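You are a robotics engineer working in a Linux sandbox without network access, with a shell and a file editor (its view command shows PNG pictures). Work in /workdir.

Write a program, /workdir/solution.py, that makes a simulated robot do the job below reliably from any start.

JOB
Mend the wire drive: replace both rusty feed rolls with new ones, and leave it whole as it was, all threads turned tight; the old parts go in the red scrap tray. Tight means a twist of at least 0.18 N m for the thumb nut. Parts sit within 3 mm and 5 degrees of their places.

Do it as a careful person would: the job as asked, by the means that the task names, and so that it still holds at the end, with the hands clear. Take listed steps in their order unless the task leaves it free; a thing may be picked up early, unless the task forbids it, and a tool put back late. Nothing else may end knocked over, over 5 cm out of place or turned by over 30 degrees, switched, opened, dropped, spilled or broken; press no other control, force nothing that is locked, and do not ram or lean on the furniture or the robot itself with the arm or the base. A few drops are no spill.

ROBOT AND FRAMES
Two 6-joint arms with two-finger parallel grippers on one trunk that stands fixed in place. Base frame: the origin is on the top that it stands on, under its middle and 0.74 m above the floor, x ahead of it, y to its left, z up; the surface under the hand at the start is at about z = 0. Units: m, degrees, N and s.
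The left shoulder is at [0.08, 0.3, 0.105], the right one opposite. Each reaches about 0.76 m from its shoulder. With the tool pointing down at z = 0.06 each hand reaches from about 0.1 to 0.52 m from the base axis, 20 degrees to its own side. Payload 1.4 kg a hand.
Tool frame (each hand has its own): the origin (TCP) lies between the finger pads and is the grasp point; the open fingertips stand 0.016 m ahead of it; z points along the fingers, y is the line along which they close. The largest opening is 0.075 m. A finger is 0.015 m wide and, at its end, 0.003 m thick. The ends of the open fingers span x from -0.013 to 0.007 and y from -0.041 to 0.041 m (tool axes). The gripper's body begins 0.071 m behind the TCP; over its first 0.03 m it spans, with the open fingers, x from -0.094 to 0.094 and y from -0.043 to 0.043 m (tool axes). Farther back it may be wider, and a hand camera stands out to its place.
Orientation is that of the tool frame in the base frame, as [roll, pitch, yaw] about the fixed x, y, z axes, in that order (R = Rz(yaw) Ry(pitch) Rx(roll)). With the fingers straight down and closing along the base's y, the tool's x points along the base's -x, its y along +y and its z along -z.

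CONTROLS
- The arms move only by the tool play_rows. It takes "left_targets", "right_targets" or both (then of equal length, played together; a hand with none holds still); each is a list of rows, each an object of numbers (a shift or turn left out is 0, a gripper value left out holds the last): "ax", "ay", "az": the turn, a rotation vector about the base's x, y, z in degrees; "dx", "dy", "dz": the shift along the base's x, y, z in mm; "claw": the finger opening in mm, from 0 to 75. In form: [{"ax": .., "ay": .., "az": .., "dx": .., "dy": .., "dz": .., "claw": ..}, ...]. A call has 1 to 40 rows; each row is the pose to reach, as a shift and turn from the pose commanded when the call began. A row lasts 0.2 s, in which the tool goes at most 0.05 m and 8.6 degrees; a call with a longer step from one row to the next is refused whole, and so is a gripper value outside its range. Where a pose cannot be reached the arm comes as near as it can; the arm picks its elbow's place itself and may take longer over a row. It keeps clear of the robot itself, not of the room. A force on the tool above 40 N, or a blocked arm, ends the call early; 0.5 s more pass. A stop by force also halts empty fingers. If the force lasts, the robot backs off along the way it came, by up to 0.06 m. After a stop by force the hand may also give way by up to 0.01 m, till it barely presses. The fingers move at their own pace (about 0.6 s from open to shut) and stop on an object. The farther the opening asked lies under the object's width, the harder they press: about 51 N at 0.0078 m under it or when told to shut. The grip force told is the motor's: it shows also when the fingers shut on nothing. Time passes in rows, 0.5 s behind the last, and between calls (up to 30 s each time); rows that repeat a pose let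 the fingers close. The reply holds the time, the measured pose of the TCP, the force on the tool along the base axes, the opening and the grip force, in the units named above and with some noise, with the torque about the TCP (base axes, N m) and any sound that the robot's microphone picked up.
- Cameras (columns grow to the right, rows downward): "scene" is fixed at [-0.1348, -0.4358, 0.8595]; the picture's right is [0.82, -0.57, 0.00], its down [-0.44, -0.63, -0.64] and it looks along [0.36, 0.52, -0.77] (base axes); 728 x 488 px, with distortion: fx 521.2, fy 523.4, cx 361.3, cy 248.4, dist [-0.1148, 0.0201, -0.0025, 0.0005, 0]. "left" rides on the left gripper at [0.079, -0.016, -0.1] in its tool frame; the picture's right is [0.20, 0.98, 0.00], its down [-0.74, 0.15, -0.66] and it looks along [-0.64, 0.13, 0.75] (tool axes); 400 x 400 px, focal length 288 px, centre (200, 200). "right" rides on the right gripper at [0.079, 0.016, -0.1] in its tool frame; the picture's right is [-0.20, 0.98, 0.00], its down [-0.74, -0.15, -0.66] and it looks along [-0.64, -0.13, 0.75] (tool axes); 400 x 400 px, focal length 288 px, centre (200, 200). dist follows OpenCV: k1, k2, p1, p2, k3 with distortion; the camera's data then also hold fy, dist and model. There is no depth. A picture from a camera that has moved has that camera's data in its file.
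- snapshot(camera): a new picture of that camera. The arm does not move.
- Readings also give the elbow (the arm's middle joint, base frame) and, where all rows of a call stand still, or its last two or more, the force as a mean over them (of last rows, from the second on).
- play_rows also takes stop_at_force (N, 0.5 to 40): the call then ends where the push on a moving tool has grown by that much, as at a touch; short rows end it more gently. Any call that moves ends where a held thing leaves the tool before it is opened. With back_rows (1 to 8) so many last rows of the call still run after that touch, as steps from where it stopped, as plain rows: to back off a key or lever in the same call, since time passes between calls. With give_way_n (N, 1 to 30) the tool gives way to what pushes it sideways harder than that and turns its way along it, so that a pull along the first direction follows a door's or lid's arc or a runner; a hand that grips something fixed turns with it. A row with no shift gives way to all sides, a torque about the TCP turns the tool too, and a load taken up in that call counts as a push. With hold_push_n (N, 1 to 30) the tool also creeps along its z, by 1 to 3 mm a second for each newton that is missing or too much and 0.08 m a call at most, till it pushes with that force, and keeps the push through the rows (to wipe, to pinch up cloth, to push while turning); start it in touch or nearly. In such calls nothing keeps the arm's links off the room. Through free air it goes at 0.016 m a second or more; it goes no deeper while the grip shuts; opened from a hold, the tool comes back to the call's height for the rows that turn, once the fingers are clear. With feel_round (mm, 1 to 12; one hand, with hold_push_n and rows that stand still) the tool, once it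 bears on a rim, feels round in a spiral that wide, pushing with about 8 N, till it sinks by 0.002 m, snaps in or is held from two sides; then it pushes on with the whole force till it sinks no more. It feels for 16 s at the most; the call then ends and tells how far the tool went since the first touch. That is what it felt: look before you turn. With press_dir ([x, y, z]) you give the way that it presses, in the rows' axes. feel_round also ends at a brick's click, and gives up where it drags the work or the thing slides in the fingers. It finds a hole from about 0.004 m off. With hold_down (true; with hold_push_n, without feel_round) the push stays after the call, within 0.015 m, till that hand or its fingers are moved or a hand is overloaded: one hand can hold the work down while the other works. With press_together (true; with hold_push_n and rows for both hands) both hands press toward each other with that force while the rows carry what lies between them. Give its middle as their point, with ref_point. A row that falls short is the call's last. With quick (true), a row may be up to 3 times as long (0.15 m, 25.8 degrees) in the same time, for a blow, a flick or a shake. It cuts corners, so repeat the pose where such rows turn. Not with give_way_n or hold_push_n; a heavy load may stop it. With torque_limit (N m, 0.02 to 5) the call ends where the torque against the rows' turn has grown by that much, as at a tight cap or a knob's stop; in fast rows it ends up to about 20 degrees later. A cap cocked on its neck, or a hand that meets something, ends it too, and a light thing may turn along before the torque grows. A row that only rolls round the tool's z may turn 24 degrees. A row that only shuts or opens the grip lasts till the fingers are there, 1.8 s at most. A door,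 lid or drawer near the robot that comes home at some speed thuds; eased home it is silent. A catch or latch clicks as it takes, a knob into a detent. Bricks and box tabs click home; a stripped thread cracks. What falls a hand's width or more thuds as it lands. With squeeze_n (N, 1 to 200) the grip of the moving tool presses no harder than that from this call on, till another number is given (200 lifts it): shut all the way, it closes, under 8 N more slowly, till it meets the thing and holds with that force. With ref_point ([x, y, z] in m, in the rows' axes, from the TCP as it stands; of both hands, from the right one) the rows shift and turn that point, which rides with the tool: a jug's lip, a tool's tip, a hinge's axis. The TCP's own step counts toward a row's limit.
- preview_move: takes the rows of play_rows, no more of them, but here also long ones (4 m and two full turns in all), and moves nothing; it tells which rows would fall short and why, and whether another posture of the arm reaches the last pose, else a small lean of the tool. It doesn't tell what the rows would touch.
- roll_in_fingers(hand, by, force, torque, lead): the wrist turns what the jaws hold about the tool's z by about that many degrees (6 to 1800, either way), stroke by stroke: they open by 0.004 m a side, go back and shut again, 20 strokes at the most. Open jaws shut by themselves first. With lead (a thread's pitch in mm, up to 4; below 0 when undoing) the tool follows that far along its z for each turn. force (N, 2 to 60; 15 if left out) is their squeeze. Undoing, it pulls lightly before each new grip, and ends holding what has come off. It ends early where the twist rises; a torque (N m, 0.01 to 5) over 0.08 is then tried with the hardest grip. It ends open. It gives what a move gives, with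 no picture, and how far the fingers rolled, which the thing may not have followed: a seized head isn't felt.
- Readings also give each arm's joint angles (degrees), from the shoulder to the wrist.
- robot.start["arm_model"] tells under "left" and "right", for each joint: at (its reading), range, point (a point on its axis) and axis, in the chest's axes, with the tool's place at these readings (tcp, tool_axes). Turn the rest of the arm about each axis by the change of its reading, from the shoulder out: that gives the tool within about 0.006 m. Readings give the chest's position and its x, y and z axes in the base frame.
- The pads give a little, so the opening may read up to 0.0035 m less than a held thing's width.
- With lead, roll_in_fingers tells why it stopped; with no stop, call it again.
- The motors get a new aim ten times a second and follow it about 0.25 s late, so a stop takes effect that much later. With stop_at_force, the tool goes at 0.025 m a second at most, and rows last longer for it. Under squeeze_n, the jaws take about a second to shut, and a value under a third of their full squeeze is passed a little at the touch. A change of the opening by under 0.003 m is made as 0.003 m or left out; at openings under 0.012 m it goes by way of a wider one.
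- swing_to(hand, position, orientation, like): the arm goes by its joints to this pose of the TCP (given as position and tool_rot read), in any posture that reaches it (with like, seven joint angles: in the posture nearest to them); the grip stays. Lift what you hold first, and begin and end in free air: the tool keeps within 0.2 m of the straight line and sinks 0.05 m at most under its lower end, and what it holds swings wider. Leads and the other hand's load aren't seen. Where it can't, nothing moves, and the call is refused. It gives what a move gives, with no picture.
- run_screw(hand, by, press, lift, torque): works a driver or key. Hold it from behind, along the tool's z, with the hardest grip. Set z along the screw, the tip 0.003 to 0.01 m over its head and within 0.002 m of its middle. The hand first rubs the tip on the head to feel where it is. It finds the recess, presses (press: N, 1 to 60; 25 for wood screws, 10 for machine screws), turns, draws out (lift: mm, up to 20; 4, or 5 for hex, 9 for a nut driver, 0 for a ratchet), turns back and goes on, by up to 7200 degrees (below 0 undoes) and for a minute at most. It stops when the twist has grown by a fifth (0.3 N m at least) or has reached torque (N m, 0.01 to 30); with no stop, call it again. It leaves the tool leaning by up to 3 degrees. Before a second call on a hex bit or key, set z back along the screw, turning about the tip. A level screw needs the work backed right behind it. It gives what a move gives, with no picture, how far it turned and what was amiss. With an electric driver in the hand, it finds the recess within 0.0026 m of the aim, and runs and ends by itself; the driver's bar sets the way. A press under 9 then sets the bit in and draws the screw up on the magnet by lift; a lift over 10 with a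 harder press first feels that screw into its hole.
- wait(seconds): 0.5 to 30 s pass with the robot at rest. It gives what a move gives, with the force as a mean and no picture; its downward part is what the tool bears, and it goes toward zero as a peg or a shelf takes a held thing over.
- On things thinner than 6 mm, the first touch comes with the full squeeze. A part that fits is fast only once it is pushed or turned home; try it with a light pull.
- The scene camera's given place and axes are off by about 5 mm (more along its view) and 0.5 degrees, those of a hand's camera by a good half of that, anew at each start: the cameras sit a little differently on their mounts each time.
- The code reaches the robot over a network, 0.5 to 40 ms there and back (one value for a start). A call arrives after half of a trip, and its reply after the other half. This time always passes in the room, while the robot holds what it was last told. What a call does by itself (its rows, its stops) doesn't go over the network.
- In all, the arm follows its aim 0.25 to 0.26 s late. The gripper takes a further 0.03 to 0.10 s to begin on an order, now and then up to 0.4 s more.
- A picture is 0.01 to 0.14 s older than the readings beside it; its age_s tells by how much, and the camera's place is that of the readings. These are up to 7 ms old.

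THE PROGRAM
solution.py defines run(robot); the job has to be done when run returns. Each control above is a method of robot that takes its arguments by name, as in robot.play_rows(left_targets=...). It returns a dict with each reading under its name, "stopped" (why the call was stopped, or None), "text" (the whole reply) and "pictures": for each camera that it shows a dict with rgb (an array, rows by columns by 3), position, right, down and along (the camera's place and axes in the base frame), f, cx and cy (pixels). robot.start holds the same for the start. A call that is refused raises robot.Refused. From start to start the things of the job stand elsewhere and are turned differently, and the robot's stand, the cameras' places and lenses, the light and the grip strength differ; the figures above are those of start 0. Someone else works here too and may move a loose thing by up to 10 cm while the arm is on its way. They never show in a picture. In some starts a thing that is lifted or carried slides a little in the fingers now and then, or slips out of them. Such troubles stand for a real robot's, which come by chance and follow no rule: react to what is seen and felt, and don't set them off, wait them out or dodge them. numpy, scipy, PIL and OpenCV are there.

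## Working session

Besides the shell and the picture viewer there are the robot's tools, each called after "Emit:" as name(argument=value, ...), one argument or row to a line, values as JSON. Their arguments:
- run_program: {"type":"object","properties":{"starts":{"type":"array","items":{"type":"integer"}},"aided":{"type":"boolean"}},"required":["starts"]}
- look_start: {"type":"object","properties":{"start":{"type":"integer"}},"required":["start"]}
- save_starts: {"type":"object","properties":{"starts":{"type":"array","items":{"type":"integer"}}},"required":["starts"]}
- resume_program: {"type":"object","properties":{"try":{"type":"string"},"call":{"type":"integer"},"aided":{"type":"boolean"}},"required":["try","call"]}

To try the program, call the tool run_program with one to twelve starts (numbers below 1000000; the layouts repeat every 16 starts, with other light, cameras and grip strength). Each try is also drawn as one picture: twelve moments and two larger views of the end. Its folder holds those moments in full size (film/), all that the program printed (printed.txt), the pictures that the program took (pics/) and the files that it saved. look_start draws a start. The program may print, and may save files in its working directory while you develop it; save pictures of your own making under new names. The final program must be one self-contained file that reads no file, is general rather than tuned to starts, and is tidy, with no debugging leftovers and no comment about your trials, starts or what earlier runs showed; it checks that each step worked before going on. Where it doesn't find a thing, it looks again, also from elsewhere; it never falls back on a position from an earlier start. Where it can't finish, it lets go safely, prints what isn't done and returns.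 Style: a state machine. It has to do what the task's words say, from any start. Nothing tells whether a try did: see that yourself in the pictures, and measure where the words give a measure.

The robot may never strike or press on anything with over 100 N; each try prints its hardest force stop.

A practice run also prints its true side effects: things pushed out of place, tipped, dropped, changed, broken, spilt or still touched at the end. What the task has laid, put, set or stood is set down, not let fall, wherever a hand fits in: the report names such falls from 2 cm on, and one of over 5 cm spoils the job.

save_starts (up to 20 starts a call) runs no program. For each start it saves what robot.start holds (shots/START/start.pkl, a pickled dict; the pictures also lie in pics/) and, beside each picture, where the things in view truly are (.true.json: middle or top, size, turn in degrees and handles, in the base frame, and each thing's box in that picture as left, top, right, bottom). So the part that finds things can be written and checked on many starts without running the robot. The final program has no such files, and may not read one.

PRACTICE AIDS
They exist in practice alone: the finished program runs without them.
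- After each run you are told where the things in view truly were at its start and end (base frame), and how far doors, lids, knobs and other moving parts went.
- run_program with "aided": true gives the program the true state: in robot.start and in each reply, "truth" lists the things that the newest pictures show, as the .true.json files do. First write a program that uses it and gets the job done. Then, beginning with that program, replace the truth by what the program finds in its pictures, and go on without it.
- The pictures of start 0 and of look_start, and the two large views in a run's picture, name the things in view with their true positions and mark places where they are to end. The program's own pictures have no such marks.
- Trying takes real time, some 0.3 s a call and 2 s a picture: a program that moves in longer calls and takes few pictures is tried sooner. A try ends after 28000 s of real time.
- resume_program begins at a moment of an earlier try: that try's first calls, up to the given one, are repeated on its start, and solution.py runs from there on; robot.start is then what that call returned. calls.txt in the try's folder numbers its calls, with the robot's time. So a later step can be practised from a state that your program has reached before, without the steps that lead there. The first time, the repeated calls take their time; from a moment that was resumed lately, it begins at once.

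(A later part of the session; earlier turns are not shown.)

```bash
between('src/60_job.py','    def inspect(',None,'''    def inspect(self):
        cell, hands = self.cell, self.hands
        hands.view(self.tray.T[:3, 3], but=[self.tray] + cell.all(OLD_ROLL))
        for roll in cell.missing(OLD_ROLL):
            roll.fallen = True
            hands.find(roll)
        if self.next_step() is not State.INSPECT:
            raise Trouble("the scrap is not as it was left")
        hands.rest()
        print("done: both rolls are replaced, both nuts tight, the guard clicked home, the old rolls in the tray")
        return State.DONE

    def recover(self):
        if self.hands.working:
            self.hands.back_off(self.hands.working)
        return self.next_step()

    def put_aside(self):
        for arm in self.cell.arms:
            if arm.held:
                self.hands.park(arm)
        return self.next_step()

    def give_up(self):
        for step in (self.recover, self.put_aside, self.hands.rest):
            try:
                step()
            except (Trouble, self.robot.Refused) as trouble:
                print("GIVE_UP: %s" % trouble)
        scrapped = sum(self.is_scrapped(roll) for roll in self.cell.all(OLD_ROLL))
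        fitted = len(self.seated(NEW_ROLL)) - len(self.slack(NEW_ROLL))
        tight = len(self.seated(NUT)) - len(self.slack(NUT))
        print("not done: %d rusty rolls are not in the tray, %d new rolls not on their shafts, %d thumb nuts not tight%s"
              % (2 - scrapped, 2 - fitted, 2 - tight, "" if self.guard.fast else ", and the guard is not latched"))
        return State.DONE


def run(robot):
    Job(robot).run()
''')
EOF
grep -n "holds(\|kind.opening\|hull\[:, 2\]" src/*.py; cat dev/dry.py dev/t16.py
```

```text
src/15_parts.py:66:        self.height = self.hull[:, 2].max()
src/15_parts.py:69:        top = self.hull[self.hull[:, 2] > self.top - 0.5 * MM]
src/55_hands.py:293:        costs = self.cell.rate(arm, [T @ Z @ grip for Z in turns], kind.opening, but)
src/55_hands.py:363:            costs = np.minimum(costs, later + self.cell.rate(hand, goals, kind.opening))
"""Dry run of the planning over the layouts with a perfect robot and perfect sight."""
exec(open('/workdir/dev/off.py').read())
import json
def things(l):
    out={}
    for s in range(l,56,16):
      for f in glob.glob(f'/workdir/shots/{s}/pics/*.true.json'):
        for t in [t for t in json.load(open(f))['things'] if 'centre' in t]: out[(t['name'],tuple(np.round(t['centre'],2)))]=t
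    return list(out.values())
class Rb: start=pickle.load(open('/workdir/shots/0/start.pkl','rb'))
OUT=[]
def note(*a):
    if a[0] in ('park','grip for','stroke','TROUBLE','press with'): OUT.append(' '.join(('%.1f'%x if isinstance(x,float) else str(x)) for x in a))
def checkpoint(job): pass
ROWS=[0]
def play(self,postures,claw=None,**k):
    self.wanted=self.joints=np.asarray(postures)[-1]-self.offsets; self.aim=self.reading=self.drawn.forward(self.joints[None])[0][0]; ROWS[0]+=len(postures)+2.5
    if claw is not None: self.width=claw
    self.reply={self.side+'_contact_force':0}; self.heard.add('snap')
Arm.play=play
def look(self,arm):
    arm.sees_drive=True
    for t in self.things: t.in_view=True
Cell.look=look
def close_on(self,arm,thing): arm.width=thing.kind.width
Hands.close_on=close_on
def lower(self,arm,depth,*a,**k):
    T=self.cell.pose_of(arm.held); z=min([s[2,3] for s in arm.held.kind.seats]) if T[2,3]>0.07 else 0.004*(gap(T[:3,3],self.cell.all(TRAY)[0].T[:3,3])<0.05)
    arm.shift((z-T[2,3])*UP); return True
Hands.lower=lower
Hands.comes_off=lambda self,arm: arm.held is None
def tighten(self,nut): nut.fast=True; nut.rise=0
Fitter.tighten=tighten
def put_on(self,arm,seat):
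    self.line_up(arm,seat); t=arm.held; self.lower(arm,0); self.let_go(arm,seat); t.fast=t.kind is not GUARD
Fitter.put_on=put_on
Arm.holds=lambda self,kind: True
Rb.Refused=KeyError
def world(l,rng=None):
    T=things(l); job=Job(Rb); cell=job.cell
    g=lambda n:[t for t in T if t['name']==n]
    cell.calibration.drive=pose(flat(g('roll guard')[0]['centre']))
    for k,n in ((TRAY,'red scrap tray'),(BOARD,'peg board')): t=g(n)[0]; cell.all(k)[0].T=pose(flat(t['centre']),turn_z(t['yaw']+90))
    B=cell.all(BOARD)[0].T
    for th,t in zip(cell.all(NEW_ROLL),g('new feed roll')):
        R=np.eye(3)
        if t['tilt']>5:
            p=apply(inv(B),t['centre']); d=np.array([np.sign(p[0]),0,0]) if abs(p[0])-0.035>abs(p[1])-0.075 else np.array([0,np.sign(p[1]),0]); R=turn(np.cross(UP,B[:3,:3]@d)*np.radians(t['tilt']))
        th.T=pose(np.array(t['centre'])-R@[0,0,0.006],R)
    for a in cell.arms:
        if rng: a.calibrate(np.radians(rng.normal(size=6)*[1,2,2,3,2.5,2.5]),rng.normal(size=3)*[0.012,0.008,0.004])
        a.play([a.solve([job.hands.rest_pose(a)],a.chain.home)[0][0]])
    job.state=job.next_step(); return job
exec(open('/workdir/dev/dry.py').read())
for l in map(int,sys.argv[1:]):
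    job=world(l); OUT.clear(); t=time.time()
    try: job.run()
    except Trouble as e: OUT.append(str(e)); 
    print(l,job.cell.drive[:2,3]*1e3,'%.0fs'%(time.time()-t),job.state.name,' | '.join(OUT).replace('grip for ','').replace('rusty roll','old').replace('thumb ','').replace("'",""))
```

```bash
cd /workdir; ls; ls src dev; wc -l src/*.py; cat dev/mk.sh; cat src/00_head.py src/10_solids.py src/15_parts.py
```

```text
dev
pics
runs
shots
solution.py
src
src_v1
start0
dev:
a.py
b.py
ba.py
base.py
c.py
c1.png
c2.png
c3.png
cam.py
chk.py
crop.py
ctx.sh
d.py
dbg.py
dry.py
e1.py
e2.py
e3.py
e4.py
e5.py
e6.py
e7.py
e8.py
ed.py
f1.py
falls.pkl
fing.pkl
fing.py
kin.py
lib.py
m.png
m0.png
m1.png
m2.png
m3.png
mk.sh
model0.py
mont.py
o.png
off.py
ortho.py
p1.pkl
p1.py
p2.py
pic.py
r1.py
r2.py
r3.py
rows.py
shots.py
sum.sh
t1.py
t10.py
t11.py
t12.py
t13.py
t14.py
t15.py
t16.py
t17.py
t18.py
t19.py
t2.py
t20.py
t3.py
t4.py
t5.py
t6.py
t7.py
t8.py
t9.py
tri.py
views.pkl
x1.py
x2.py
x3.py
x4.py
x5.py

src:
00_head.py
10_solids.py
15_parts.py
20_vision.py
25_fallen.py
30_hand.py
40_arm.py
45_plan.py
50_world.py
55_hands.py
58_fit.py
60_job.py
   108 src/00_head.py
   116 src/10_solids.py
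    94 src/15_parts.py
   317 src/20_vision.py
   121 src/25_fallen.py
   125 src/30_hand.py
   285 src/40_arm.py
    72 src/45_plan.py
   246 src/50_world.py
   398 src/55_hands.py
   202 src/58_fit.py
   240 src/60_job.py
  2324 total
#!/bin/bash
cd /workdir; cat src/[0-9]*.py dev/dbg.py ${1:+dev/$1.py} > solution.py; python3 -c "import ast;ast.parse(open('/workdir/solution.py').read())"
"""Replace the two feed rolls of the wire drive.

The program is a state machine (see Job at the end).  The hand cameras are the
measuring instruments: solid models of the drive and of its parts are fitted to
the edges in their pictures, which gives the true pose of the hand beside the
drive and of whatever the hand is about to take or already holds.
"""
import enum
import itertools
import re

import cv2
import numpy as np
from scipy import ndimage
from scipy.spatial.transform import Rotation

MM = 1e-3
UP = np.array([0.0, 0.0, 1.0])


# ---------------------------------------------------------------------------
# Poses (4 x 4 matrices)
# ---------------------------------------------------------------------------

def pose(position=(0, 0, 0), axes=None):
    T = np.eye(4)
    T[:3, 3] = position
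    if axes is not None:
        T[:3, :3] = axes
    return T


def inv(T):
    return pose(-T[:3, :3].T @ T[:3, 3], T[:3, :3].T)


def apply(T, points):
    return np.asarray(points) @ T[:3, :3].T + T[:3, 3]


def apply_all(poses, points):
    return points @ poses[:, :3, :3].transpose(0, 2, 1) + poses[:, None, :3, 3]


def turn(rotvec):
    return Rotation.from_rotvec(rotvec).as_matrix()


def turn_z(degrees):
    return turn(np.radians(degrees) * UP)


def rotvec(axes):
    return Rotation.from_matrix(axes).as_rotvec()


def small(v):
    """The pose of a shift v[:3] and a turn v[3:]."""
    return pose(v[:3], turn(v[3:]))


def unsmall(T):
    return np.r_[T[:3, 3], rotvec(T[:3, :3])]


def shifted(T, shift):
    return pose(T[:3, 3] + shift, T[:3, :3])


def turned_about(T, point, axes):
    return pose(point + axes @ (T[:3, 3] - point), axes @ T[:3, :3])


def unit(v):
    return v / np.maximum(np.linalg.norm(v, axis=-1, keepdims=True), 1e-12)


def turn_between(a, b):
    """The shortest turn that takes direction a to direction b."""
    axis = np.cross(a, b)
    return turn(unit(axis) * np.arctan2(np.linalg.norm(axis), a @ b))


def angle_between(a, b):
    return np.degrees(np.arctan2(np.linalg.norm(np.cross(a, b)), a @ b))


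def tilt_of(T):
    return angle_between(T[:3, 2], UP)


def heading(v):
    return np.degrees(np.arctan2(v[1], v[0]))


def wrap(degrees, period=360.0):
    return (degrees + period / 2) % period - period / 2


def flat(v):
    return np.array([v[0], v[1], 0.0])


def gap(a, b):
    """The level distance between two points."""
    return float(np.hypot(a[0] - b[0], a[1] - b[1]))


# ---------------------------------------------------------------------------
# Solid models
# ---------------------------------------------------------------------------

GREY, BLACK, YELLOW, RUST, BLUE, GREEN, RED, STEEL, WOOD = range(9)
# Look of each material beside the grey bench: log brightness, redness, yellowness.
LOOKS = np.array([[0.0, 0.0, 0.0], [-1.2, 0.0, 0.0], [-0.05, 0.27, 1.3], [-0.6, 0.29, 0.31], [-0.1, -0.4, -0.65],
                  [-0.9, -0.56, -0.21], [-0.35, 0.92, 0.52], [0.1, 0.0, 0.0], [0.1, 0.23, 0.44]])
# Of the coloured materials: the least chroma, and how far the hue may stray (degrees).
TINTS = {YELLOW: (0.58, 10), RUST: (0.23, 9), BLUE: (0.25, 18), GREEN: (0.25, 16), RED: (0.6, 10), WOOD: (0.29, 7)}
ALONG_X = turn([0, np.pi / 2, 0])
ALONG_Y = turn([np.pi / 2, 0, 0])


class Solid:
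    """A box, or a tube about its own z.  Sizes are half sizes; of a tube: radius, bore, length."""

    def __init__(self, is_box, frame, size, material, weight):
        self.is_box, self.frame, self.size = is_box, frame, np.asarray(size, float)
        self.material, self.weight = material, weight

    def moved(self, T, weight=1.0):
        return Solid(self.is_box, T @ self.frame, self.size, self.material, self.weight * weight)

    def hit(self, origin, rays):
        """How far each ray goes till it meets the solid (inf if it misses), and the face met."""
        o = (origin - self.frame[:3, 3]) @ self.frame[:3, :3]
        d = rays @ self.frame[:3, :3]
        d = np.where(np.abs(d) < 1e-9, 1e-9, d)
        slab_in = (-np.sign(d) * self.size - o) / d
        slab_out = (np.sign(d) * self.size - o) / d
        if self.is_box:
            near = slab_in.max(1)
            return np.where((near < slab_out.min(1)) & (near > 0), near, np.inf), slab_in.argmax(1)
        a, b, c = (u[..., 0] * v[..., 0] + u[..., 1] * v[..., 1] for u, v in ((d, d), (d, o), (o, o)))
        root = b * b - a * (c - self.size[0] ** 2)
        half = np.sqrt(np.maximum(root, 0))
        near = np.maximum((-b - half) / a, slab_in[:, 2])
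        far = np.minimum((-b + half) / a, slab_out[:, 2])
        face = np.where(near > slab_in[:, 2], 0, 2)
        if self.size[1] > 0:
            in_bore = a * near ** 2 + 2 * b * near + c < self.size[1] ** 2
            wall = (-b + np.sqrt(np.maximum(b * b - a * (c - self.size[1] ** 2), 0))) / a
            near, face = np.where(in_bore, wall, near), np.where(in_bore, 1, face)
        return np.where((root > 0) & (near < far) & (near > 0), near, np.inf), face

    def distance(self, points):
        """How far points lie from the solid, or from the room under it."""
        points = np.maximum(points, [-np.inf, -np.inf, self.frame[2, 3]])
        p = np.abs((points - self.frame[:3, 3]) @ self.frame[:3, :3])
        if self.is_box:
            out = p - self.size
        else:
            out = np.stack([np.hypot(p[..., 0], p[..., 1]), p[..., 2]], -1) - self.size[::2]
        return np.linalg.norm(np.maximum(out, 0), axis=-1) + np.minimum(out.max(-1), 0)

    def outline(self, eye, step):
        """Points along the edges and contours, their tangents, and which edge each lies on."""
        lines, circles = [], []
        if self.is_box:
            for i in range(3):
                for s, t in ((1, 1), (1, -1), (-1, 1), (-1, -1)):
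                    middle = np.roll([0.0, s, t], i) * self.size
                    lines.append((middle, np.eye(3)[i], self.size[i]))
        else:
            radius, bore, length = self.size
            circles = [(r, z) for r in (radius, bore) if r > 0 for z in (length, -length)]
            o = (eye - self.frame[:3, 3]) @ self.frame[:3, :3]
            if np.hypot(o[0], o[1]) > radius:
                spread = np.arccos(radius / np.hypot(o[0], o[1]))
                for a in np.arctan2(o[1], o[0]) + np.array([spread, -spread]):
                    lines.append((radius * np.array([np.cos(a), np.sin(a), 0]), UP, length))
        points, tangents = [np.zeros((0, 3))], [np.zeros((0, 3))]
        for middle, along, length in lines:
            n = int(2 * length / step)
            points.append(middle + np.outer((np.arange(n) - (n - 1) / 2) * step, along))
            tangents.append(np.tile(along, (n, 1)))
        for r, z in circles:
            a = np.linspace(0, 2 * np.pi, max(10, int(2 * np.pi * r / step)), endpoint=False)
            points.append(np.c_[r * np.cos(a), r * np.sin(a), np.full(len(a), z)])
            tangents.append(np.c_[-np.sin(a), np.cos(a), np.zeros(len(a))])
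        edge = np.concatenate([np.full(len(p), i) for i, p in enumerate(points)])
        return apply(self.frame, np.vstack(points)), np.vstack(tangents) @ self.frame[:3, :3].T, edge


def box(x, y, size_x, size_y, z0, z1, material, weight=1.0, yaw=0.0):
    frame = pose(np.array([x, y, (z0 + z1) / 2]) * MM, turn_z(yaw))
    return Solid(True, frame, np.array([size_x, size_y, z1 - z0]) * MM / 2, material, weight)


def disc(x, y, radius, z0, z1, material, weight=1.0, bore=0.0):
    frame = pose(np.array([x, y, (z0 + z1) / 2]) * MM)
    return Solid(False, frame, np.array([radius, bore, (z1 - z0) / 2]) * MM, material, weight)


def rod(middle, axes, radius, length, material, weight=1.0):
    return Solid(False, pose(np.array(middle) * MM, axes), np.array([radius, 0, length / 2]) * MM,
                 material, weight)


def placed(solids, T, weight=1.0):
    """The solids at pose T; with weight 0 they only hide what lies behind them."""
    return [s.moved(T, weight) for s in solids]


def cast(solids, origin, rays):
    """For each ray the depth, the index of the solid met (-1 for none) and its face."""
    depth = np.full(len(rays), np.inf)
    index, face = np.full(len(rays), -1), np.zeros(len(rays), int)
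    for i, solid in enumerate(solids):
        d, f = solid.hit(origin, rays)
        nearer = d < depth
        depth[nearer], index[nearer], face[nearer] = d[nearer], i, f[nearer]
    return depth, index, face


# ---------------------------------------------------------------------------
# The parts (mm).  The drive's frame lies on the bench under the middle of the
# guard, with x toward the motor.  A loose part's frame lies in its underside.
# ---------------------------------------------------------------------------

SHAFT_X, SHAFT_Y = 16.0, 33.0
GUARD_SEAT, ROLL_SEAT, NUT_SEAT = 78.0, 90.0, 102.0
HUB_TOP, STUD_TOP, PIN_TOP, PIN_Y = 100.0, 109.0, 102.0, 78.0
SLEEVE = 15.0
SLACK = 14 * MM


def drive_body():
    solids = [box(37.4, 0, 149.3, 189.7, 68.8, 76.2, STEEL, 0.5),
              box(36.1, 0, 9.3, 7.4, 78, 97, YELLOW),
              disc(-3.2, 0, 16.2, 78, 86.1, BLACK, 0.5),
              box(34.7, 0, 114.6, 149.4, 0, 0.1, GREEN, 0.3),
              box(32, 0, 104.6, 104.6, 0, 68.8, GREEN, 0),
              rod((125, 0, 35), ALONG_X, 28, 110, BLACK, 0)]
    for s in (1, -1):
        x, y = SHAFT_X, s * SHAFT_Y
        solids += [disc(0, s * 78.4, 3.9, 78, 101, STEEL, 0.3),
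                   box(36.2, s * 83.2, 17.1, 17.5, 78, 102.4, STEEL, 0.3),
                   rod((36.2, s * 83.3, 93.6), ALONG_Y, 3.6, 40.6, YELLOW),
                   disc(x, y, 22.9, 78, 89, BLACK, 0.5),
                   disc(x, y, 15, 89, 89.6, STEEL),
                   disc(x, y, 10.8, 89.6, 99.6, STEEL, 0.5),
                   disc(x, y, 3.2, 99.6, 108, STEEL, 0.3),
                   box(84.2, s * 32.9, 62.5, 16, 79.7, 88, BLACK, yaw=s * 60),
                   disc(72.2, s * 12.1, 4.8, 88, 92.7, STEEL),
                   disc(90.2, s * 43.3, 14.9, 88.6, 101.8, STEEL),
                   disc(90.2, s * 43.3, 4.8, 101.8, 102.7, BLACK)]
    return solids


def guard_body():
    solids = [box(0, 0, 72.2, 176.5, 46.2, 46.5, YELLOW), box(0, 0, 14.5, 49, 46.5, 64.7, YELLOW, 0.3)]
    return solids + [disc(0, s * PIN_Y, SLEEVE / 2, 0, 46.2, YELLOW) for s in (1, -1)]


def tray_body():
    walls = [box(s * 53.5, 0, 3, 150, 0, 30, RED) for s in (1, -1)]
    return walls + [box(0, s * 73.5, 110, 3, 0, 30, RED) for s in (1, -1)] + [box(0, 0, 104, 144, 0, 4, RED, 0.01)]


def on_shafts(height):
    return [pose(np.array([SHAFT_X, s * SHAFT_Y, height]) * MM) for s in (1, -1)]


class Kind:
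    """A kind of thing: its solids, its seats on the drive, and how it is gripped.

    top is the height of its coloured face, entry the height over its seat at
    which it meets its pin, tips_at that of the fingertips over its underside.
    patch bounds its area in a picture, in squares of its radius; plain is the
    least share of its edges that a picture must show.
    """

    def __init__(self, name, solids, colour, top, seats=(), entry=0.0, width=0.0, tips_at=0.0,
                 yaws=range(0, 360, 10), leans=(-25, -15, 0, 10, 20, 30, 40), patch=(0.25, 6), plain=0.55):
        self.name, self.solids, self.colour, self.seats = name, solids, colour, seats
        self.top, self.entry, self.width, self.tips_at = top * MM, entry * MM, width * MM, tips_at * MM
        self.yaws, self.leans, self.patch, self.plain = yaws, leans, patch, plain
        self.opening = self.width + SLACK
        self.hull = np.vstack([s.outline(np.zeros(3), 0.012)[0] for s in solids if s.material != BLUE])
        self.height = self.hull[:, 2].max()
        self.middle = self.height / 2 * UP
        self.radius = np.linalg.norm(self.hull[:, :2], axis=1).max()
        top = self.hull[self.hull[:, 2] > self.top - 0.5 * MM]
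        self.outline = np.vstack([top[::2] * [1, 1, 0], top[::4] * [0.5, 0.5, 0], np.zeros(3)])


DRIVE = drive_body()
GUARD = Kind("guard", guard_body(), YELLOW, 46.5, [pose(GUARD_SEAT * MM * UP)], PIN_TOP - GUARD_SEAT,
             width=50, tips_at=50, yaws=(0,), leans=(20, 30), patch=(0.15, 3))
OLD_ROLL = Kind("rusty roll", [disc(0, 0, 20, 0, 12, RUST, bore=11.2)], RUST, 12,
                on_shafts(ROLL_SEAT), HUB_TOP - ROLL_SEAT, width=40, tips_at=2.5, plain=0.43)
NEW_ROLL = Kind("new roll", [disc(0, 0, 20, 0, 12, STEEL, 0.5, bore=11.2), disc(0, 0, 18, -0.05, 12.05, BLUE, bore=13)],
                BLUE, 12, on_shafts(ROLL_SEAT), HUB_TOP - ROLL_SEAT, width=40, tips_at=2.5)
NUT = Kind("thumb nut", [disc(0, 0, 14.4, 0, 14.4, BLACK)], BLACK, 14.4,
           on_shafts(NUT_SEAT), STUD_TOP - NUT_SEAT, width=29, tips_at=3.5, patch=(1.5, 9))
TRAY = Kind("scrap tray", tray_body(), RED, 18)
BOARD = Kind("peg board", [box(0, 0, 70, 150, 0, 12, WOOD)] + [disc(0, s * 37, 8, 12, 20, WOOD, 0.01) for s in (1, -1)],
             WOOD, 12)
PARTS = (GUARD, NUT, OLD_ROLL, NEW_ROLL)
MAST = [disc(0, 0, 48, 0, 100, BLACK), box(-90, 0, 200, 60, 0, 600, BLACK)]
BENCH = box(300, 0, 2000, 2000, -200, 0, GREY)


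def on_bench(point):
    """Whether a point lies on the part of the bench where the hands can work."""
    return -0.02 < point[0] < 0.58 and abs(point[1]) < 0.65
```

```bash
cd /workdir; cat src/20_vision.py src/25_fallen.py
```

```text
# ---------------------------------------------------------------------------
# Pictures, and fitting solids to them
# ---------------------------------------------------------------------------

class Picture:
    """A camera picture.  Its colours are reckoned against the grey of the bench."""

    def __init__(self, data):
        self.rgb = np.asarray(data["rgb"], np.float32)
        self.size = self.rgb.shape[1::-1]
        self.focal = np.array([data["f"], data.get("fy", data["f"])], float)
        self.centre = np.array([data["cx"], data["cy"]], float) - 0.5
        self.dist = np.asarray(data.get("dist", np.zeros(5)), float)
        self.given = pose(data["position"], np.c_[data["right"], data["down"], data["along"]])
        self.free = np.ones(self.rgb.shape[:2], bool)
        self.balance()

    def balance(self):
        logs = np.log(cv2.GaussianBlur(self.rgb, (0, 0), 0.8) + 8)
        tint = np.dstack([logs[..., 0] - logs[..., 1], logs[..., :2].mean(2) - logs[..., 2]])
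        bright = logs.mean(2)
        greyish = self.free & (np.abs(tint).max(2) < 0.3) & (bright > np.log(60))
        if greyish.sum() < 500:
            grey = np.full(3, np.log(125.0))
        else:
            grey = np.median(logs[greyish], axis=0)
        self.look = self.channels(logs - grey)
        self.shade = self.channels(cv2.GaussianBlur(self.rgb, (0, 0), 0.6) / np.exp(grey))
        self.odds_cache = {}

    @staticmethod
    def channels(c):
        return np.stack([c.mean(-1), c[..., 0] - c[..., 1], c[..., :2].mean(-1) - c[..., 2]],
                        -1).astype(np.float32)

    def project(self, points):
        """Pixels of points that are given in the camera's frame."""
        xy = points[..., :2] / np.maximum(points[..., 2:], 1e-3)
        if self.dist.any():
            k1, k2, p1, p2, k3 = self.dist
            x, y = xy[..., 0], xy[..., 1]
            r2 = np.minimum(x * x + y * y, 2.0)
            k = 1 + r2 * (k1 + r2 * (k2 + r2 * k3))
            xy = np.stack([x * k + 2 * p1 * x * y + p2 * (r2 + 2 * x * x),
                           y * k + p1 * (r2 + 2 * y * y) + 2 * p2 * x * y], -1)
        return xy * self.focal + self.centre

    def rays(self, pixels):
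        xy = (np.asarray(pixels, float).reshape(-1, 2) - self.centre) / self.focal
        if self.dist.any():
            xy = cv2.undistortPoints(xy[:, None], np.eye(3), self.dist)[:, 0]
        return np.c_[xy, np.ones(len(xy))]

    def read(self, image, pixels, outside=0.0):
        at = np.asarray(pixels, np.float32).reshape(-1, np.shape(pixels)[-2], 2)
        values = cv2.remap(image, at, None, cv2.INTER_LINEAR, borderValue=(outside,) * 4)
        return values.reshape(np.shape(pixels)[:-1] + image.shape[2:])

    def shows(self, pixels):
        return self.read(self.free.astype(np.float32), pixels) > 0.99

    def share(self, material):
        """For each pixel, how surely it has that material's colour (0 to 1)."""
        bright, red, yellow = np.moveaxis(self.look, -1, 0)
        chroma = np.hypot(red, yellow)

        def over(value, limit, soft):
            return 0.5 + 0.5 * np.tanh((value - limit) / soft)

        if material in TINTS:
            least, stray = TINTS[material]
            off_hue = np.abs(wrap(np.degrees(np.arctan2(yellow, red)) - heading(LOOKS[material, 1:])))
            return over(chroma, least, least / 4) * over(-off_hue, -stray, stray / 3)
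        if material == BLACK:
            return over(-bright, 0.55, 0.2) * over(-chroma, -0.22, 0.08)
        return over(bright, -0.55, 0.2) * over(-chroma, -0.25, 0.08)

    def odds(self, material, blur):
        """A blurred map of how much each pixel speaks for the material."""
        material = GREY if material == STEEL else material
        if (material, blur) not in self.odds_cache:
            share = self.share(material)
            usual = np.clip(share[self.free].mean(), 0.1, 0.7)
            odds = np.where(self.free, share - usual, 0).astype(np.float32)
            self.odds_cache[material, blur] = cv2.GaussianBlur(odds, (0, 0), blur)
        return self.odds_cache[material, blur]


def twist_map(T):
    """Carries a small motion from a frame into the frame in which that frame has pose T."""
    A = np.zeros((6, 6))
    A[:3, :3] = A[3:, 3:] = T[:3, :3]
    A[:3, 3:] = np.cross(T[:3, 3], T[:3, :3].T).T
    return A


def spread(shift_mm, turn_degrees, at=None):
    """The covariance of a pose, from its deviations along and about the axes of the frame at."""
    sigma = np.r_[np.ones(3) * shift_mm * MM, np.ones(3) * np.radians(turn_degrees)]
    A = np.eye(6) if at is None else twist_map(at)
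    return A @ np.diag(sigma ** 2) @ A.T


def colour_probes(picture, solids, T, hiding):
    """For each material: points of the model that should show it (weight > 0) or not (< 0)."""
    own = placed(solids, T)
    corners = np.vstack([s.outline(np.zeros(3), 0.01)[0] for s in own])
    pixels = picture.project(corners[corners[:, 2] > 0.02])
    if not len(pixels):
        return []
    margin = 0.15 * np.ptp(np.clip(pixels, 0, picture.size), axis=0).max() + 2
    low = np.maximum(pixels.min(0) - margin, -60)
    high = np.minimum(pixels.max(0) + margin, np.array(picture.size) + 60)
    if (high - low < 4).any():
        return []
    step = np.sqrt(np.prod(high - low) / 5000)
    grid = np.stack(np.meshgrid(*(np.arange(a, b, step) for a, b in zip(low, high))), -1)
    rays = picture.rays(grid)
    depth, index, _ = cast(own + list(hiding), np.zeros(3), rays)
    inside = (index >= 0) & (index < len(own))
    if not inside.any():
        return []
    distance, nearest = ndimage.distance_transform_edt(~inside.reshape(grid.shape[:2]), return_indices=True)
    depth = depth.reshape(grid.shape[:2])[tuple(nearest)].ravel()
    around = np.flatnonzero((index < 0) & (distance.ravel() * step < margin))
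    random = np.random.default_rng(0)
    probes = []
    for material in {s.material for s in solids if s.weight > 0}:
        on = np.flatnonzero(np.isin(index, [i for i, s in enumerate(solids) if s.material == material]))
        if len(on) < 4:
            continue
        groups = [(on, 1.0)] + ([(around, -0.7)] if material != STEEL and len(around) else [])
        for group, sign in groups:
            group = random.permutation(group)[:150]
            probes.append((material, apply(inv(T), rays[group] * depth[group, None]), sign * np.sqrt(len(on))))
    return probes


def search_pose(picture, solids, T, cov, hiding, seed):
    """A coarse pose in the camera's frame: the one near T whose surfaces meet the right colours."""
    random = np.random.default_rng(seed)
    root = np.linalg.cholesky(cov)
    mean, scatter = np.zeros(6), 1.2 * np.eye(6)
    for blurs in ((6, 5, 4), (3, 2, 1.5, 1.5)):
        probes = colour_probes(picture, solids, T @ small(root @ mean), hiding)
        for blur in blurs if probes else ():
            draws = mean + random.standard_normal((700, 6)) @ scatter.T
            motions = draws @ root.T
            axes, origins = T[:3, :3] @ turn(motions[:, 3:]), apply(T, motions[:, :3])
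            score = np.zeros(len(draws))
            for material, points, weight in probes:
                pixels = picture.project(points @ axes.transpose(0, 2, 1) + origins[:, None])
                score += weight * picture.read(picture.odds(material, blur), pixels).mean(1)
            score = score / sum(abs(p[2]) for p in probes) - 0.001 * (draws ** 2).sum(1)
            best = draws[np.argsort(-score)[:35]]
            mean = best.mean(0)
            scatter = np.linalg.cholesky(1.5 * np.cov(best.T) + 0.1 * scatter @ scatter.T)
    return T @ small(root @ mean)


class Edges:
    """Model points on visible edges, each with the places across it where the picture has one."""

    def __init__(self, picture, points, normals, change, weight, reach):
        self.points, self.normals, self.weight = points, normals, weight
        self.alike = ~change.any(1)
        self.pixels = picture.project(points)
        self.offsets = np.arange(-reach - 1.0, reach + 1.01, 0.5)
        line = self.pixels[:, None] + self.offsets[:, None] * normals[:, None]
        sideways = normals[:, None, ::-1] * [1, -1]
        profile = sum(picture.read(picture.shade, line + k * sideways) for k in (-1, 0, 1)) / 3
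        slope = profile[:, 4:] - profile[:, :-4]
        known = np.abs(change).sum(1) > 0
        strength = np.where(known[:, None], np.einsum("nsc,nc->ns", slope, unit(change)),
                            np.abs(slope[..., 0]))
        shown = picture.shows(line)
        strength = np.where(shown[:, 4:] & shown[:, :-4], strength, np.nan)
        before, at, after = strength[:, :-2], strength[:, 1:-1], strength[:, 2:]
        peak = (at > before) & (at >= after) & (at > 0.04)
        between = np.where(peak, 0.5 * (before - after) / np.where(peak, before - 2 * at + after, 1), 0)
        self.found = self.offsets[3:-3] + 0.5 * between
        usual = np.where(known, np.clip(0.25 * np.linalg.norm(change, axis=1), 0.08, 0.2), 0.1)
        self.vote = np.where(peak, at ** 2 / (at ** 2 + usual[:, None] ** 2), 0)
        self.vote *= np.where(peak, at / np.where(peak, at, 1e-6).max(1, keepdims=True), 0) ** 0.5

    def match(self, picture, points, sigma):
        """How far the found edges lie from the points (pixels), and how surely they are theirs."""
        moved = ((picture.project(points) - self.pixels) * self.normals).sum(1)
        miss = self.found - moved[:, None]
        vote = self.vote * np.exp(-0.5 * (miss / sigma) ** 2)
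        total = vote.sum(1)
        return (vote * miss).sum(1) / np.maximum(total, 1e-9), total / (total + 0.15)

    def slopes(self, picture, points):
        """How each point moves across its edge with a small motion in the camera's frame."""
        n = self.normals * picture.focal / points[:, 2:]
        along = np.c_[n, -(n * points[:, :2]).sum(1) / points[:, 2]]
        return np.c_[along, np.cross(points, along)]


def shade_of(look):
    bright, red, yellow = np.moveaxis(look, -1, 0)
    green = bright - (red - yellow + red / 2) / 3
    logs = np.stack([green + red, green, green + red / 2 - yellow], -1)
    return Picture.channels(np.exp(logs)) * [0.7, 1, 1]


def find_edges(picture, solids, hiding, reach):
    """The visible edges of solids that are given in the camera's frame."""
    scene = list(solids) + list(hiding)
    parts = []
    for i, solid in enumerate(solids):
        if solid.weight > 0:
            step = 4.0 * max(solid.frame[2, 3], 0.08) / picture.focal[0]
            points, tangents, edge = solid.outline(np.zeros(3), step)
            parts.append((points, tangents, np.full(len(points), i), edge))
    points, tangents, owner, edge = (np.concatenate(p) for p in zip(*parts))
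    pixels = picture.project(points)
    along = picture.project(points + 1e-4 * tangents) - pixels
    lengthwise = np.linalg.norm(along, axis=1) * points[:, 2] / (1e-4 * picture.focal[0])
    normals = unit(along)[:, ::-1] * [1, -1]
    keep = np.flatnonzero((points[:, 2] > 0.03) & picture.shows(pixels) & (lengthwise > 0.2))
    points, owner, pixels, normals = points[keep], owner[keep], pixels[keep], normals[keep]
    if len(points) < 8:
        return None
    materials = np.array([s.material for s in scene] + [GREY])
    weights = np.array([s.weight for s in scene] + [1.0])
    sides = [cast(scene, np.zeros(3), picture.rays(pixels + k * normals)) for k in (-1.3, 1.3)]
    (_, first, first_face), (_, second, second_face) = sides
    in_view = cast(scene, np.zeros(3), points / points[:, 2:])[0] > points[:, 2] - 0.6 * MM
    visible = (in_view & ((first == owner) | (second == owner))
               & ((first != second) | (first_face != second_face)))
    change = shade_of(LOOKS[materials[second]]) - shade_of(LOOKS[materials[first]])
    change[np.linalg.norm(change, axis=1) < 0.15] = 0
    change[np.isin(materials[first], list(TINTS)) & np.isin(materials[second], list(TINTS))] *= [0, 0.5, 0.5]
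    alike = ~change.any(1)
    weight = weights[owner] * np.where(alike, 0.4, 1.0)
    use = visible & ~(alike & (materials[owner] == BLACK))
    if use.sum() < 8:
        return None
    edges = Edges(picture, points[use], normals[use], change[use], weight[use], reach)
    edges.owner = owner[use]
    return edges


class Fit:
    """A pose in the camera's frame, with what the picture tells of it (info) and how well it agrees."""

    def __init__(self, T, info=None, agreement=0.0, count=0):
        self.T, self.agreement, self.count = T, agreement, count
        self.info = np.zeros((6, 6)) if info is None else info


def settle(picture, edges, T, guess, cov, sigmas):
    """Moves T till the model's edges lie on the picture's; cov is that of the guess, in its frame."""
    prior = np.linalg.inv(cov)
    own = apply(inv(T), edges.points)
    for sigma in sigmas:
        points = apply(T, own)
        miss, sure = edges.match(picture, points, sigma)
        J = edges.slopes(picture, points) @ twist_map(T)
        weighted = J * (sure * edges.weight)[:, None] / (1.0 + 0.5 * sigma) ** 2
        info = weighted.T @ J
        step = np.linalg.solve(info + prior, weighted.T @ miss - prior @ unsmall(inv(guess) @ T))
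        T = T @ small(step)
    sure = edges.match(picture, apply(T, own), 1.0)[1]
    told = edges.weight * ~edges.alike
    return Fit(T, info, float(sure @ told / max(told.sum(), 1e-9)), float(sure @ told))


def fit_pose(picture, solids, guess, cov, hiding=(), searches=1):
    """Fits the solids to the picture.  guess is their pose in the camera's frame."""
    fits = []
    for attempt in range(searches + 1):
        fit = Fit(search_pose(picture, solids, guess, cov, hiding, attempt) if attempt else guess)
        for reach, sigmas in ((10, (5, 4, 3, 2.5)), (6, (2.5, 2, 1.5, 1.2)), (4, (1.2, 1, 0.8, 0.8))):
            edges = find_edges(picture, placed(solids, fit.T), hiding, reach)
            if edges is None:
                fit = Fit(fit.T)
                break
            fit = settle(picture, edges, fit.T, guess, cov, sigmas)
        fits.append(fit)
        if attempt and max(f.agreement for f in fits) > 0.72:
            break
    return max(fits, key=lambda f: f.agreement * np.sqrt(f.count))


def fit_among(picture, camera, solids, T, cov, others, searches=1):
    """Fits solids that are thought to lie at T in the base frame; the others may hide them."""
    hiding = [s for s in placed(others, inv(camera), 0.0)
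              if np.linalg.norm(s.frame[:2, 3]) - s.frame[2, 3] < 1.5 * np.linalg.norm(s.size)]
    FITS[:] = [(solids, inv(camera) @ T, cov, hiding, searches)]  # DBG
    return fit_pose(picture, solids, inv(camera) @ T, cov, hiding, searches)


def patches(picture, camera, kind, height):
    """Patches of the kind's colour and about its size, as poses on a level plane, the largest first."""
    shown = (picture.share(kind.colour) > 0.5) & picture.free
    labels, count = ndimage.label(ndimage.binary_dilation(shown, iterations=2))
    longest = np.ptp(kind.hull[:, :2], axis=0).max()
    found = []
    for label, window in enumerate(ndimage.find_objects(labels), 1):
        rows, columns = np.nonzero((labels[window] == label) & shown[window])
        if len(rows) < 10:
            continue
        rays = picture.rays(np.c_[columns + window[1].start, rows + window[0].start]) @ camera[:3, :3].T
        if (unit(rays)[:, 2] > -0.15).any():
            continue
        depth = (height - camera[2, 3]) / rays[:, 2]
        points = camera[:3, 3] + rays * depth[:, None]
        area = np.sum((depth / picture.focal[0]) ** 2 / -rays[:, 2])
        middle, sides, angle = cv2.minAreaRect(points[:, :2].astype(np.float32))
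        if 0.45 * longest < max(sides) < 1.25 * longest + 0.02 and area > 0.05 * longest ** 2 and on_bench(middle):
            found.append((area, pose([*middle, height - kind.top], turn_z(angle + 90 * (sides[0] > sides[1])))))
    return [T for _, T in sorted(found, key=lambda f: -f[0])]


# ---------------------------------------------------------------------------
# Things that have fallen, and may lie any way up
# ---------------------------------------------------------------------------

class Sight:
    """The pixels of a picture that have a kind's colour and belong to none of the known solids."""

    def __init__(self, picture, camera, kind, known):
        self.picture, self.camera, self.kind, self.known = picture, camera, kind, known
        pixels = np.stack(np.meshgrid(*(np.arange(0, n, 2) for n in picture.size)), -1)
        self.rays = unit(picture.rays(pixels)) @ camera[:3, :3].T
        self.depth, index, _ = cast(known + [BENCH], camera[:3, 3], self.rays)
        alike = np.isin(index, [i for i, s in enumerate(known) if s.material == kind.colour])
        self.counts = picture.free[::2, ::2] & ~ndimage.binary_dilation(alike.reshape(pixels.shape[:2]))
        self.shown = (picture.share(kind.colour)[::2, ::2] > 0.5) & self.counts

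    def blobs(self):
        """The middles of the nearby patches that are about as large as the thing."""
        kind = self.kind
        whole = ndimage.binary_opening(ndimage.binary_closing(self.shown, iterations=2))
        labels, count = ndimage.label(ndimage.binary_dilation(whole))
        for label in range(1, count + 1):
            on = ((labels == label) & self.shown).ravel()
            ray = unit(self.rays[on].sum(0))
            if ray[2] < -0.3:
                depth = np.percentile(self.depth[on], 30) + kind.top / 2 / ray[2]
                area = on.sum() * (2 * depth / self.picture.focal[0] / kind.radius) ** 2
                if depth < 0.45 and kind.patch[0] < area < kind.patch[1]:
                    yield self.camera[:3, 3] + depth * ray

    def overlap(self, poses, point):
        """For each pose near the point: the areas of the meet and of the union of its outline and the patch."""
        kind, eye = self.kind, self.camera[:3, 3]
        aside = np.linalg.norm(np.cross(self.rays, point - eye), axis=1)
        near = np.flatnonzero(self.counts.ravel() & (aside < 1.3 * kind.radius + 0.012))
        near = np.random.default_rng(0).permutation(near)[:600]
        origins = np.einsum("ni,nij->nj", eye - poses[:, :3, 3], poses[:, :3, :3])
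        depth, index, _ = cast(kind.solids, np.repeat(origins, len(near), 0),
                               (self.rays[near] @ poses[:, :3, :3]).reshape(-1, 3))
        coloured = np.array([s.material == kind.colour for s in kind.solids] + [False])[index]
        drawn = np.where(coloured, depth, np.inf).reshape(len(poses), -1) < self.depth[near] + 8 * MM
        shown = self.shown.ravel()[near]
        return np.array([(drawn & shown).sum(1), (drawn | shown).sum(1) + 1])

    def nut_marks(self, T):
        """How plainly the groove round a nut at T and the hole under it show (below 0 if they are not there)."""
        picture, eye = self.picture, self.camera[:3, 3]
        radial = turn(np.outer(np.radians(range(0, 360, 10)), UP))[:, 0]
        bright, total = picture.look[..., 0].copy(), 0.0
        for mark, normal, besides in ((14.2 * radial + 8.3 * UP, radial, (3 * UP, -3 * UP)),
                                      (1.0 * radial, -UP, (6 * radial, 9 * radial))):
            points = apply(T, mark * MM)
            facing = (unit(eye - points) * (normal @ T[:3, :3].T)).sum(1)
            pixels = [picture.project(apply(inv(self.camera) @ T, (mark + d) * MM)) for d in (0, *besides)]
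            seen = (facing > 0.2) & picture.shows(pixels[0]) & (cast(self.known, eye, points - eye)[0] > 0.97)
            darker = (np.minimum(*(picture.read(bright, p) for p in pixels[1:]))
                      - picture.read(cv2.erode(bright, np.ones((2, 2))), pixels[0] + 0.5))
            total += np.mean(seen * (np.clip(darker / 0.25, 0, 1) - 0.4))
        return total


def match_outlines(sights, kind, point):
    """The pose near a point whose outline best matches the patches of all sights, by a random search."""
    random = np.random.default_rng(0)
    size = 0.005 + 0.1 * kind.radius

    def poses(middles, axes):
        T = np.tile(np.eye(4), (len(middles), 1, 1))
        T[:, :3, :3], T[:, :3, 3] = axes, middles - axes @ kind.middle
        return T

    def score(middles, axes):
        meet, union = sum(sight.overlap(poses(middles, axes), point) for sight in sights)
        return meet / union

    middles, axes = point + random.normal(0, size, (600, 3)), Rotation.random(600, 0).as_matrix()
    best = np.argsort(-score(middles, axes))
    for step, kept in zip(np.geomspace(1, 0.1, 16), [24] * 6 + [12] * 4 + [6] * 6):
        moves = random.normal(0, step, (240, 6)) * random.random((240, 1))
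        moves[:kept] = 0
        parents = np.resize(best[:kept], 240)
        middles, axes = middles[parents] + size * moves[:, :3], turn(0.5 * moves[:, 3:]) @ axes[parents]
        scores = score(middles, axes)
        best = scores.reshape(-1, kept).argmax(0) * kept + np.arange(kept)
        best = best[np.argsort(-scores[best])]
    return poses(middles, axes)[best[0]]


def recognise(sights, kind, point, studs):
    """The pose of a thing near a point, or None if the sights don't show one there.

    A nut's outline tells little, so each way that it could lie is tried against its marks.
    """
    guesses = [match_outlines(sights, kind, point)]
    point = apply(guesses[0], kind.middle)
    if kind is NUT:
        ways = [(90, yaw) for yaw in range(0, 180, 15)] + [(45, yaw) for yaw in range(0, 360, 45)]
        if min(gap(point, stud) for stud in studs) < 6 * MM:
            ways = []
        guesses = [pose(point, turn_z(yaw) @ turn([0, np.radians(tilt), 0])) @ pose(-kind.middle)
                   for tilt, yaw in [(0, 0)] + ways]
    options = []
    for guess in guesses:
        cov = spread(5, 3 if kind is NUT else 6, pose(kind.middle))
        fits = [fit_among(s.picture, s.camera, kind.solids, guess, cov, s.known) for s in sights]
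        poses = [s.camera @ fit.T for s, fit in zip(sights, fits)]
        meet, union = sum(s.overlap(T[None], point) for s, T in zip(sights, poses))[:, 0]
        counts = np.array([fit.count for fit in fits]) + 1e-6
        score = meet / union + np.average([fit.agreement for fit in fits], weights=counts)
        for flip in (np.eye(4), pose(2 * kind.middle, turn([np.pi, 0, 0])))[:1 if kind is GUARD else 2]:
            T = poses[counts.argmax()] @ flip
            if kind is NUT:
                marks = np.mean([s.nut_marks(seen @ flip) for s, seen in zip(sights, poses)])
                options.append((score + 1.5 * marks - 0.1 * (20 < tilt_of(guess) < 70), meet / union, T))
            else:
                options.append((score + 0.01 * T[2, 2], meet / union, T))
    score, overlap, T = max(options, key=lambda option: option[0])
    note("recognise", kind.name, " | ".join("%.2f %.2f t%.0f h%.0f" % (o[0], o[1], tilt_of(o[2]), heading(o[2][:3, 2])) for o in sorted(options, key=lambda o: -o[0])[:3]), against_truth(None, kind, T))  # DBG
    return T if score > 1.15 and overlap > 0.48 else None
```

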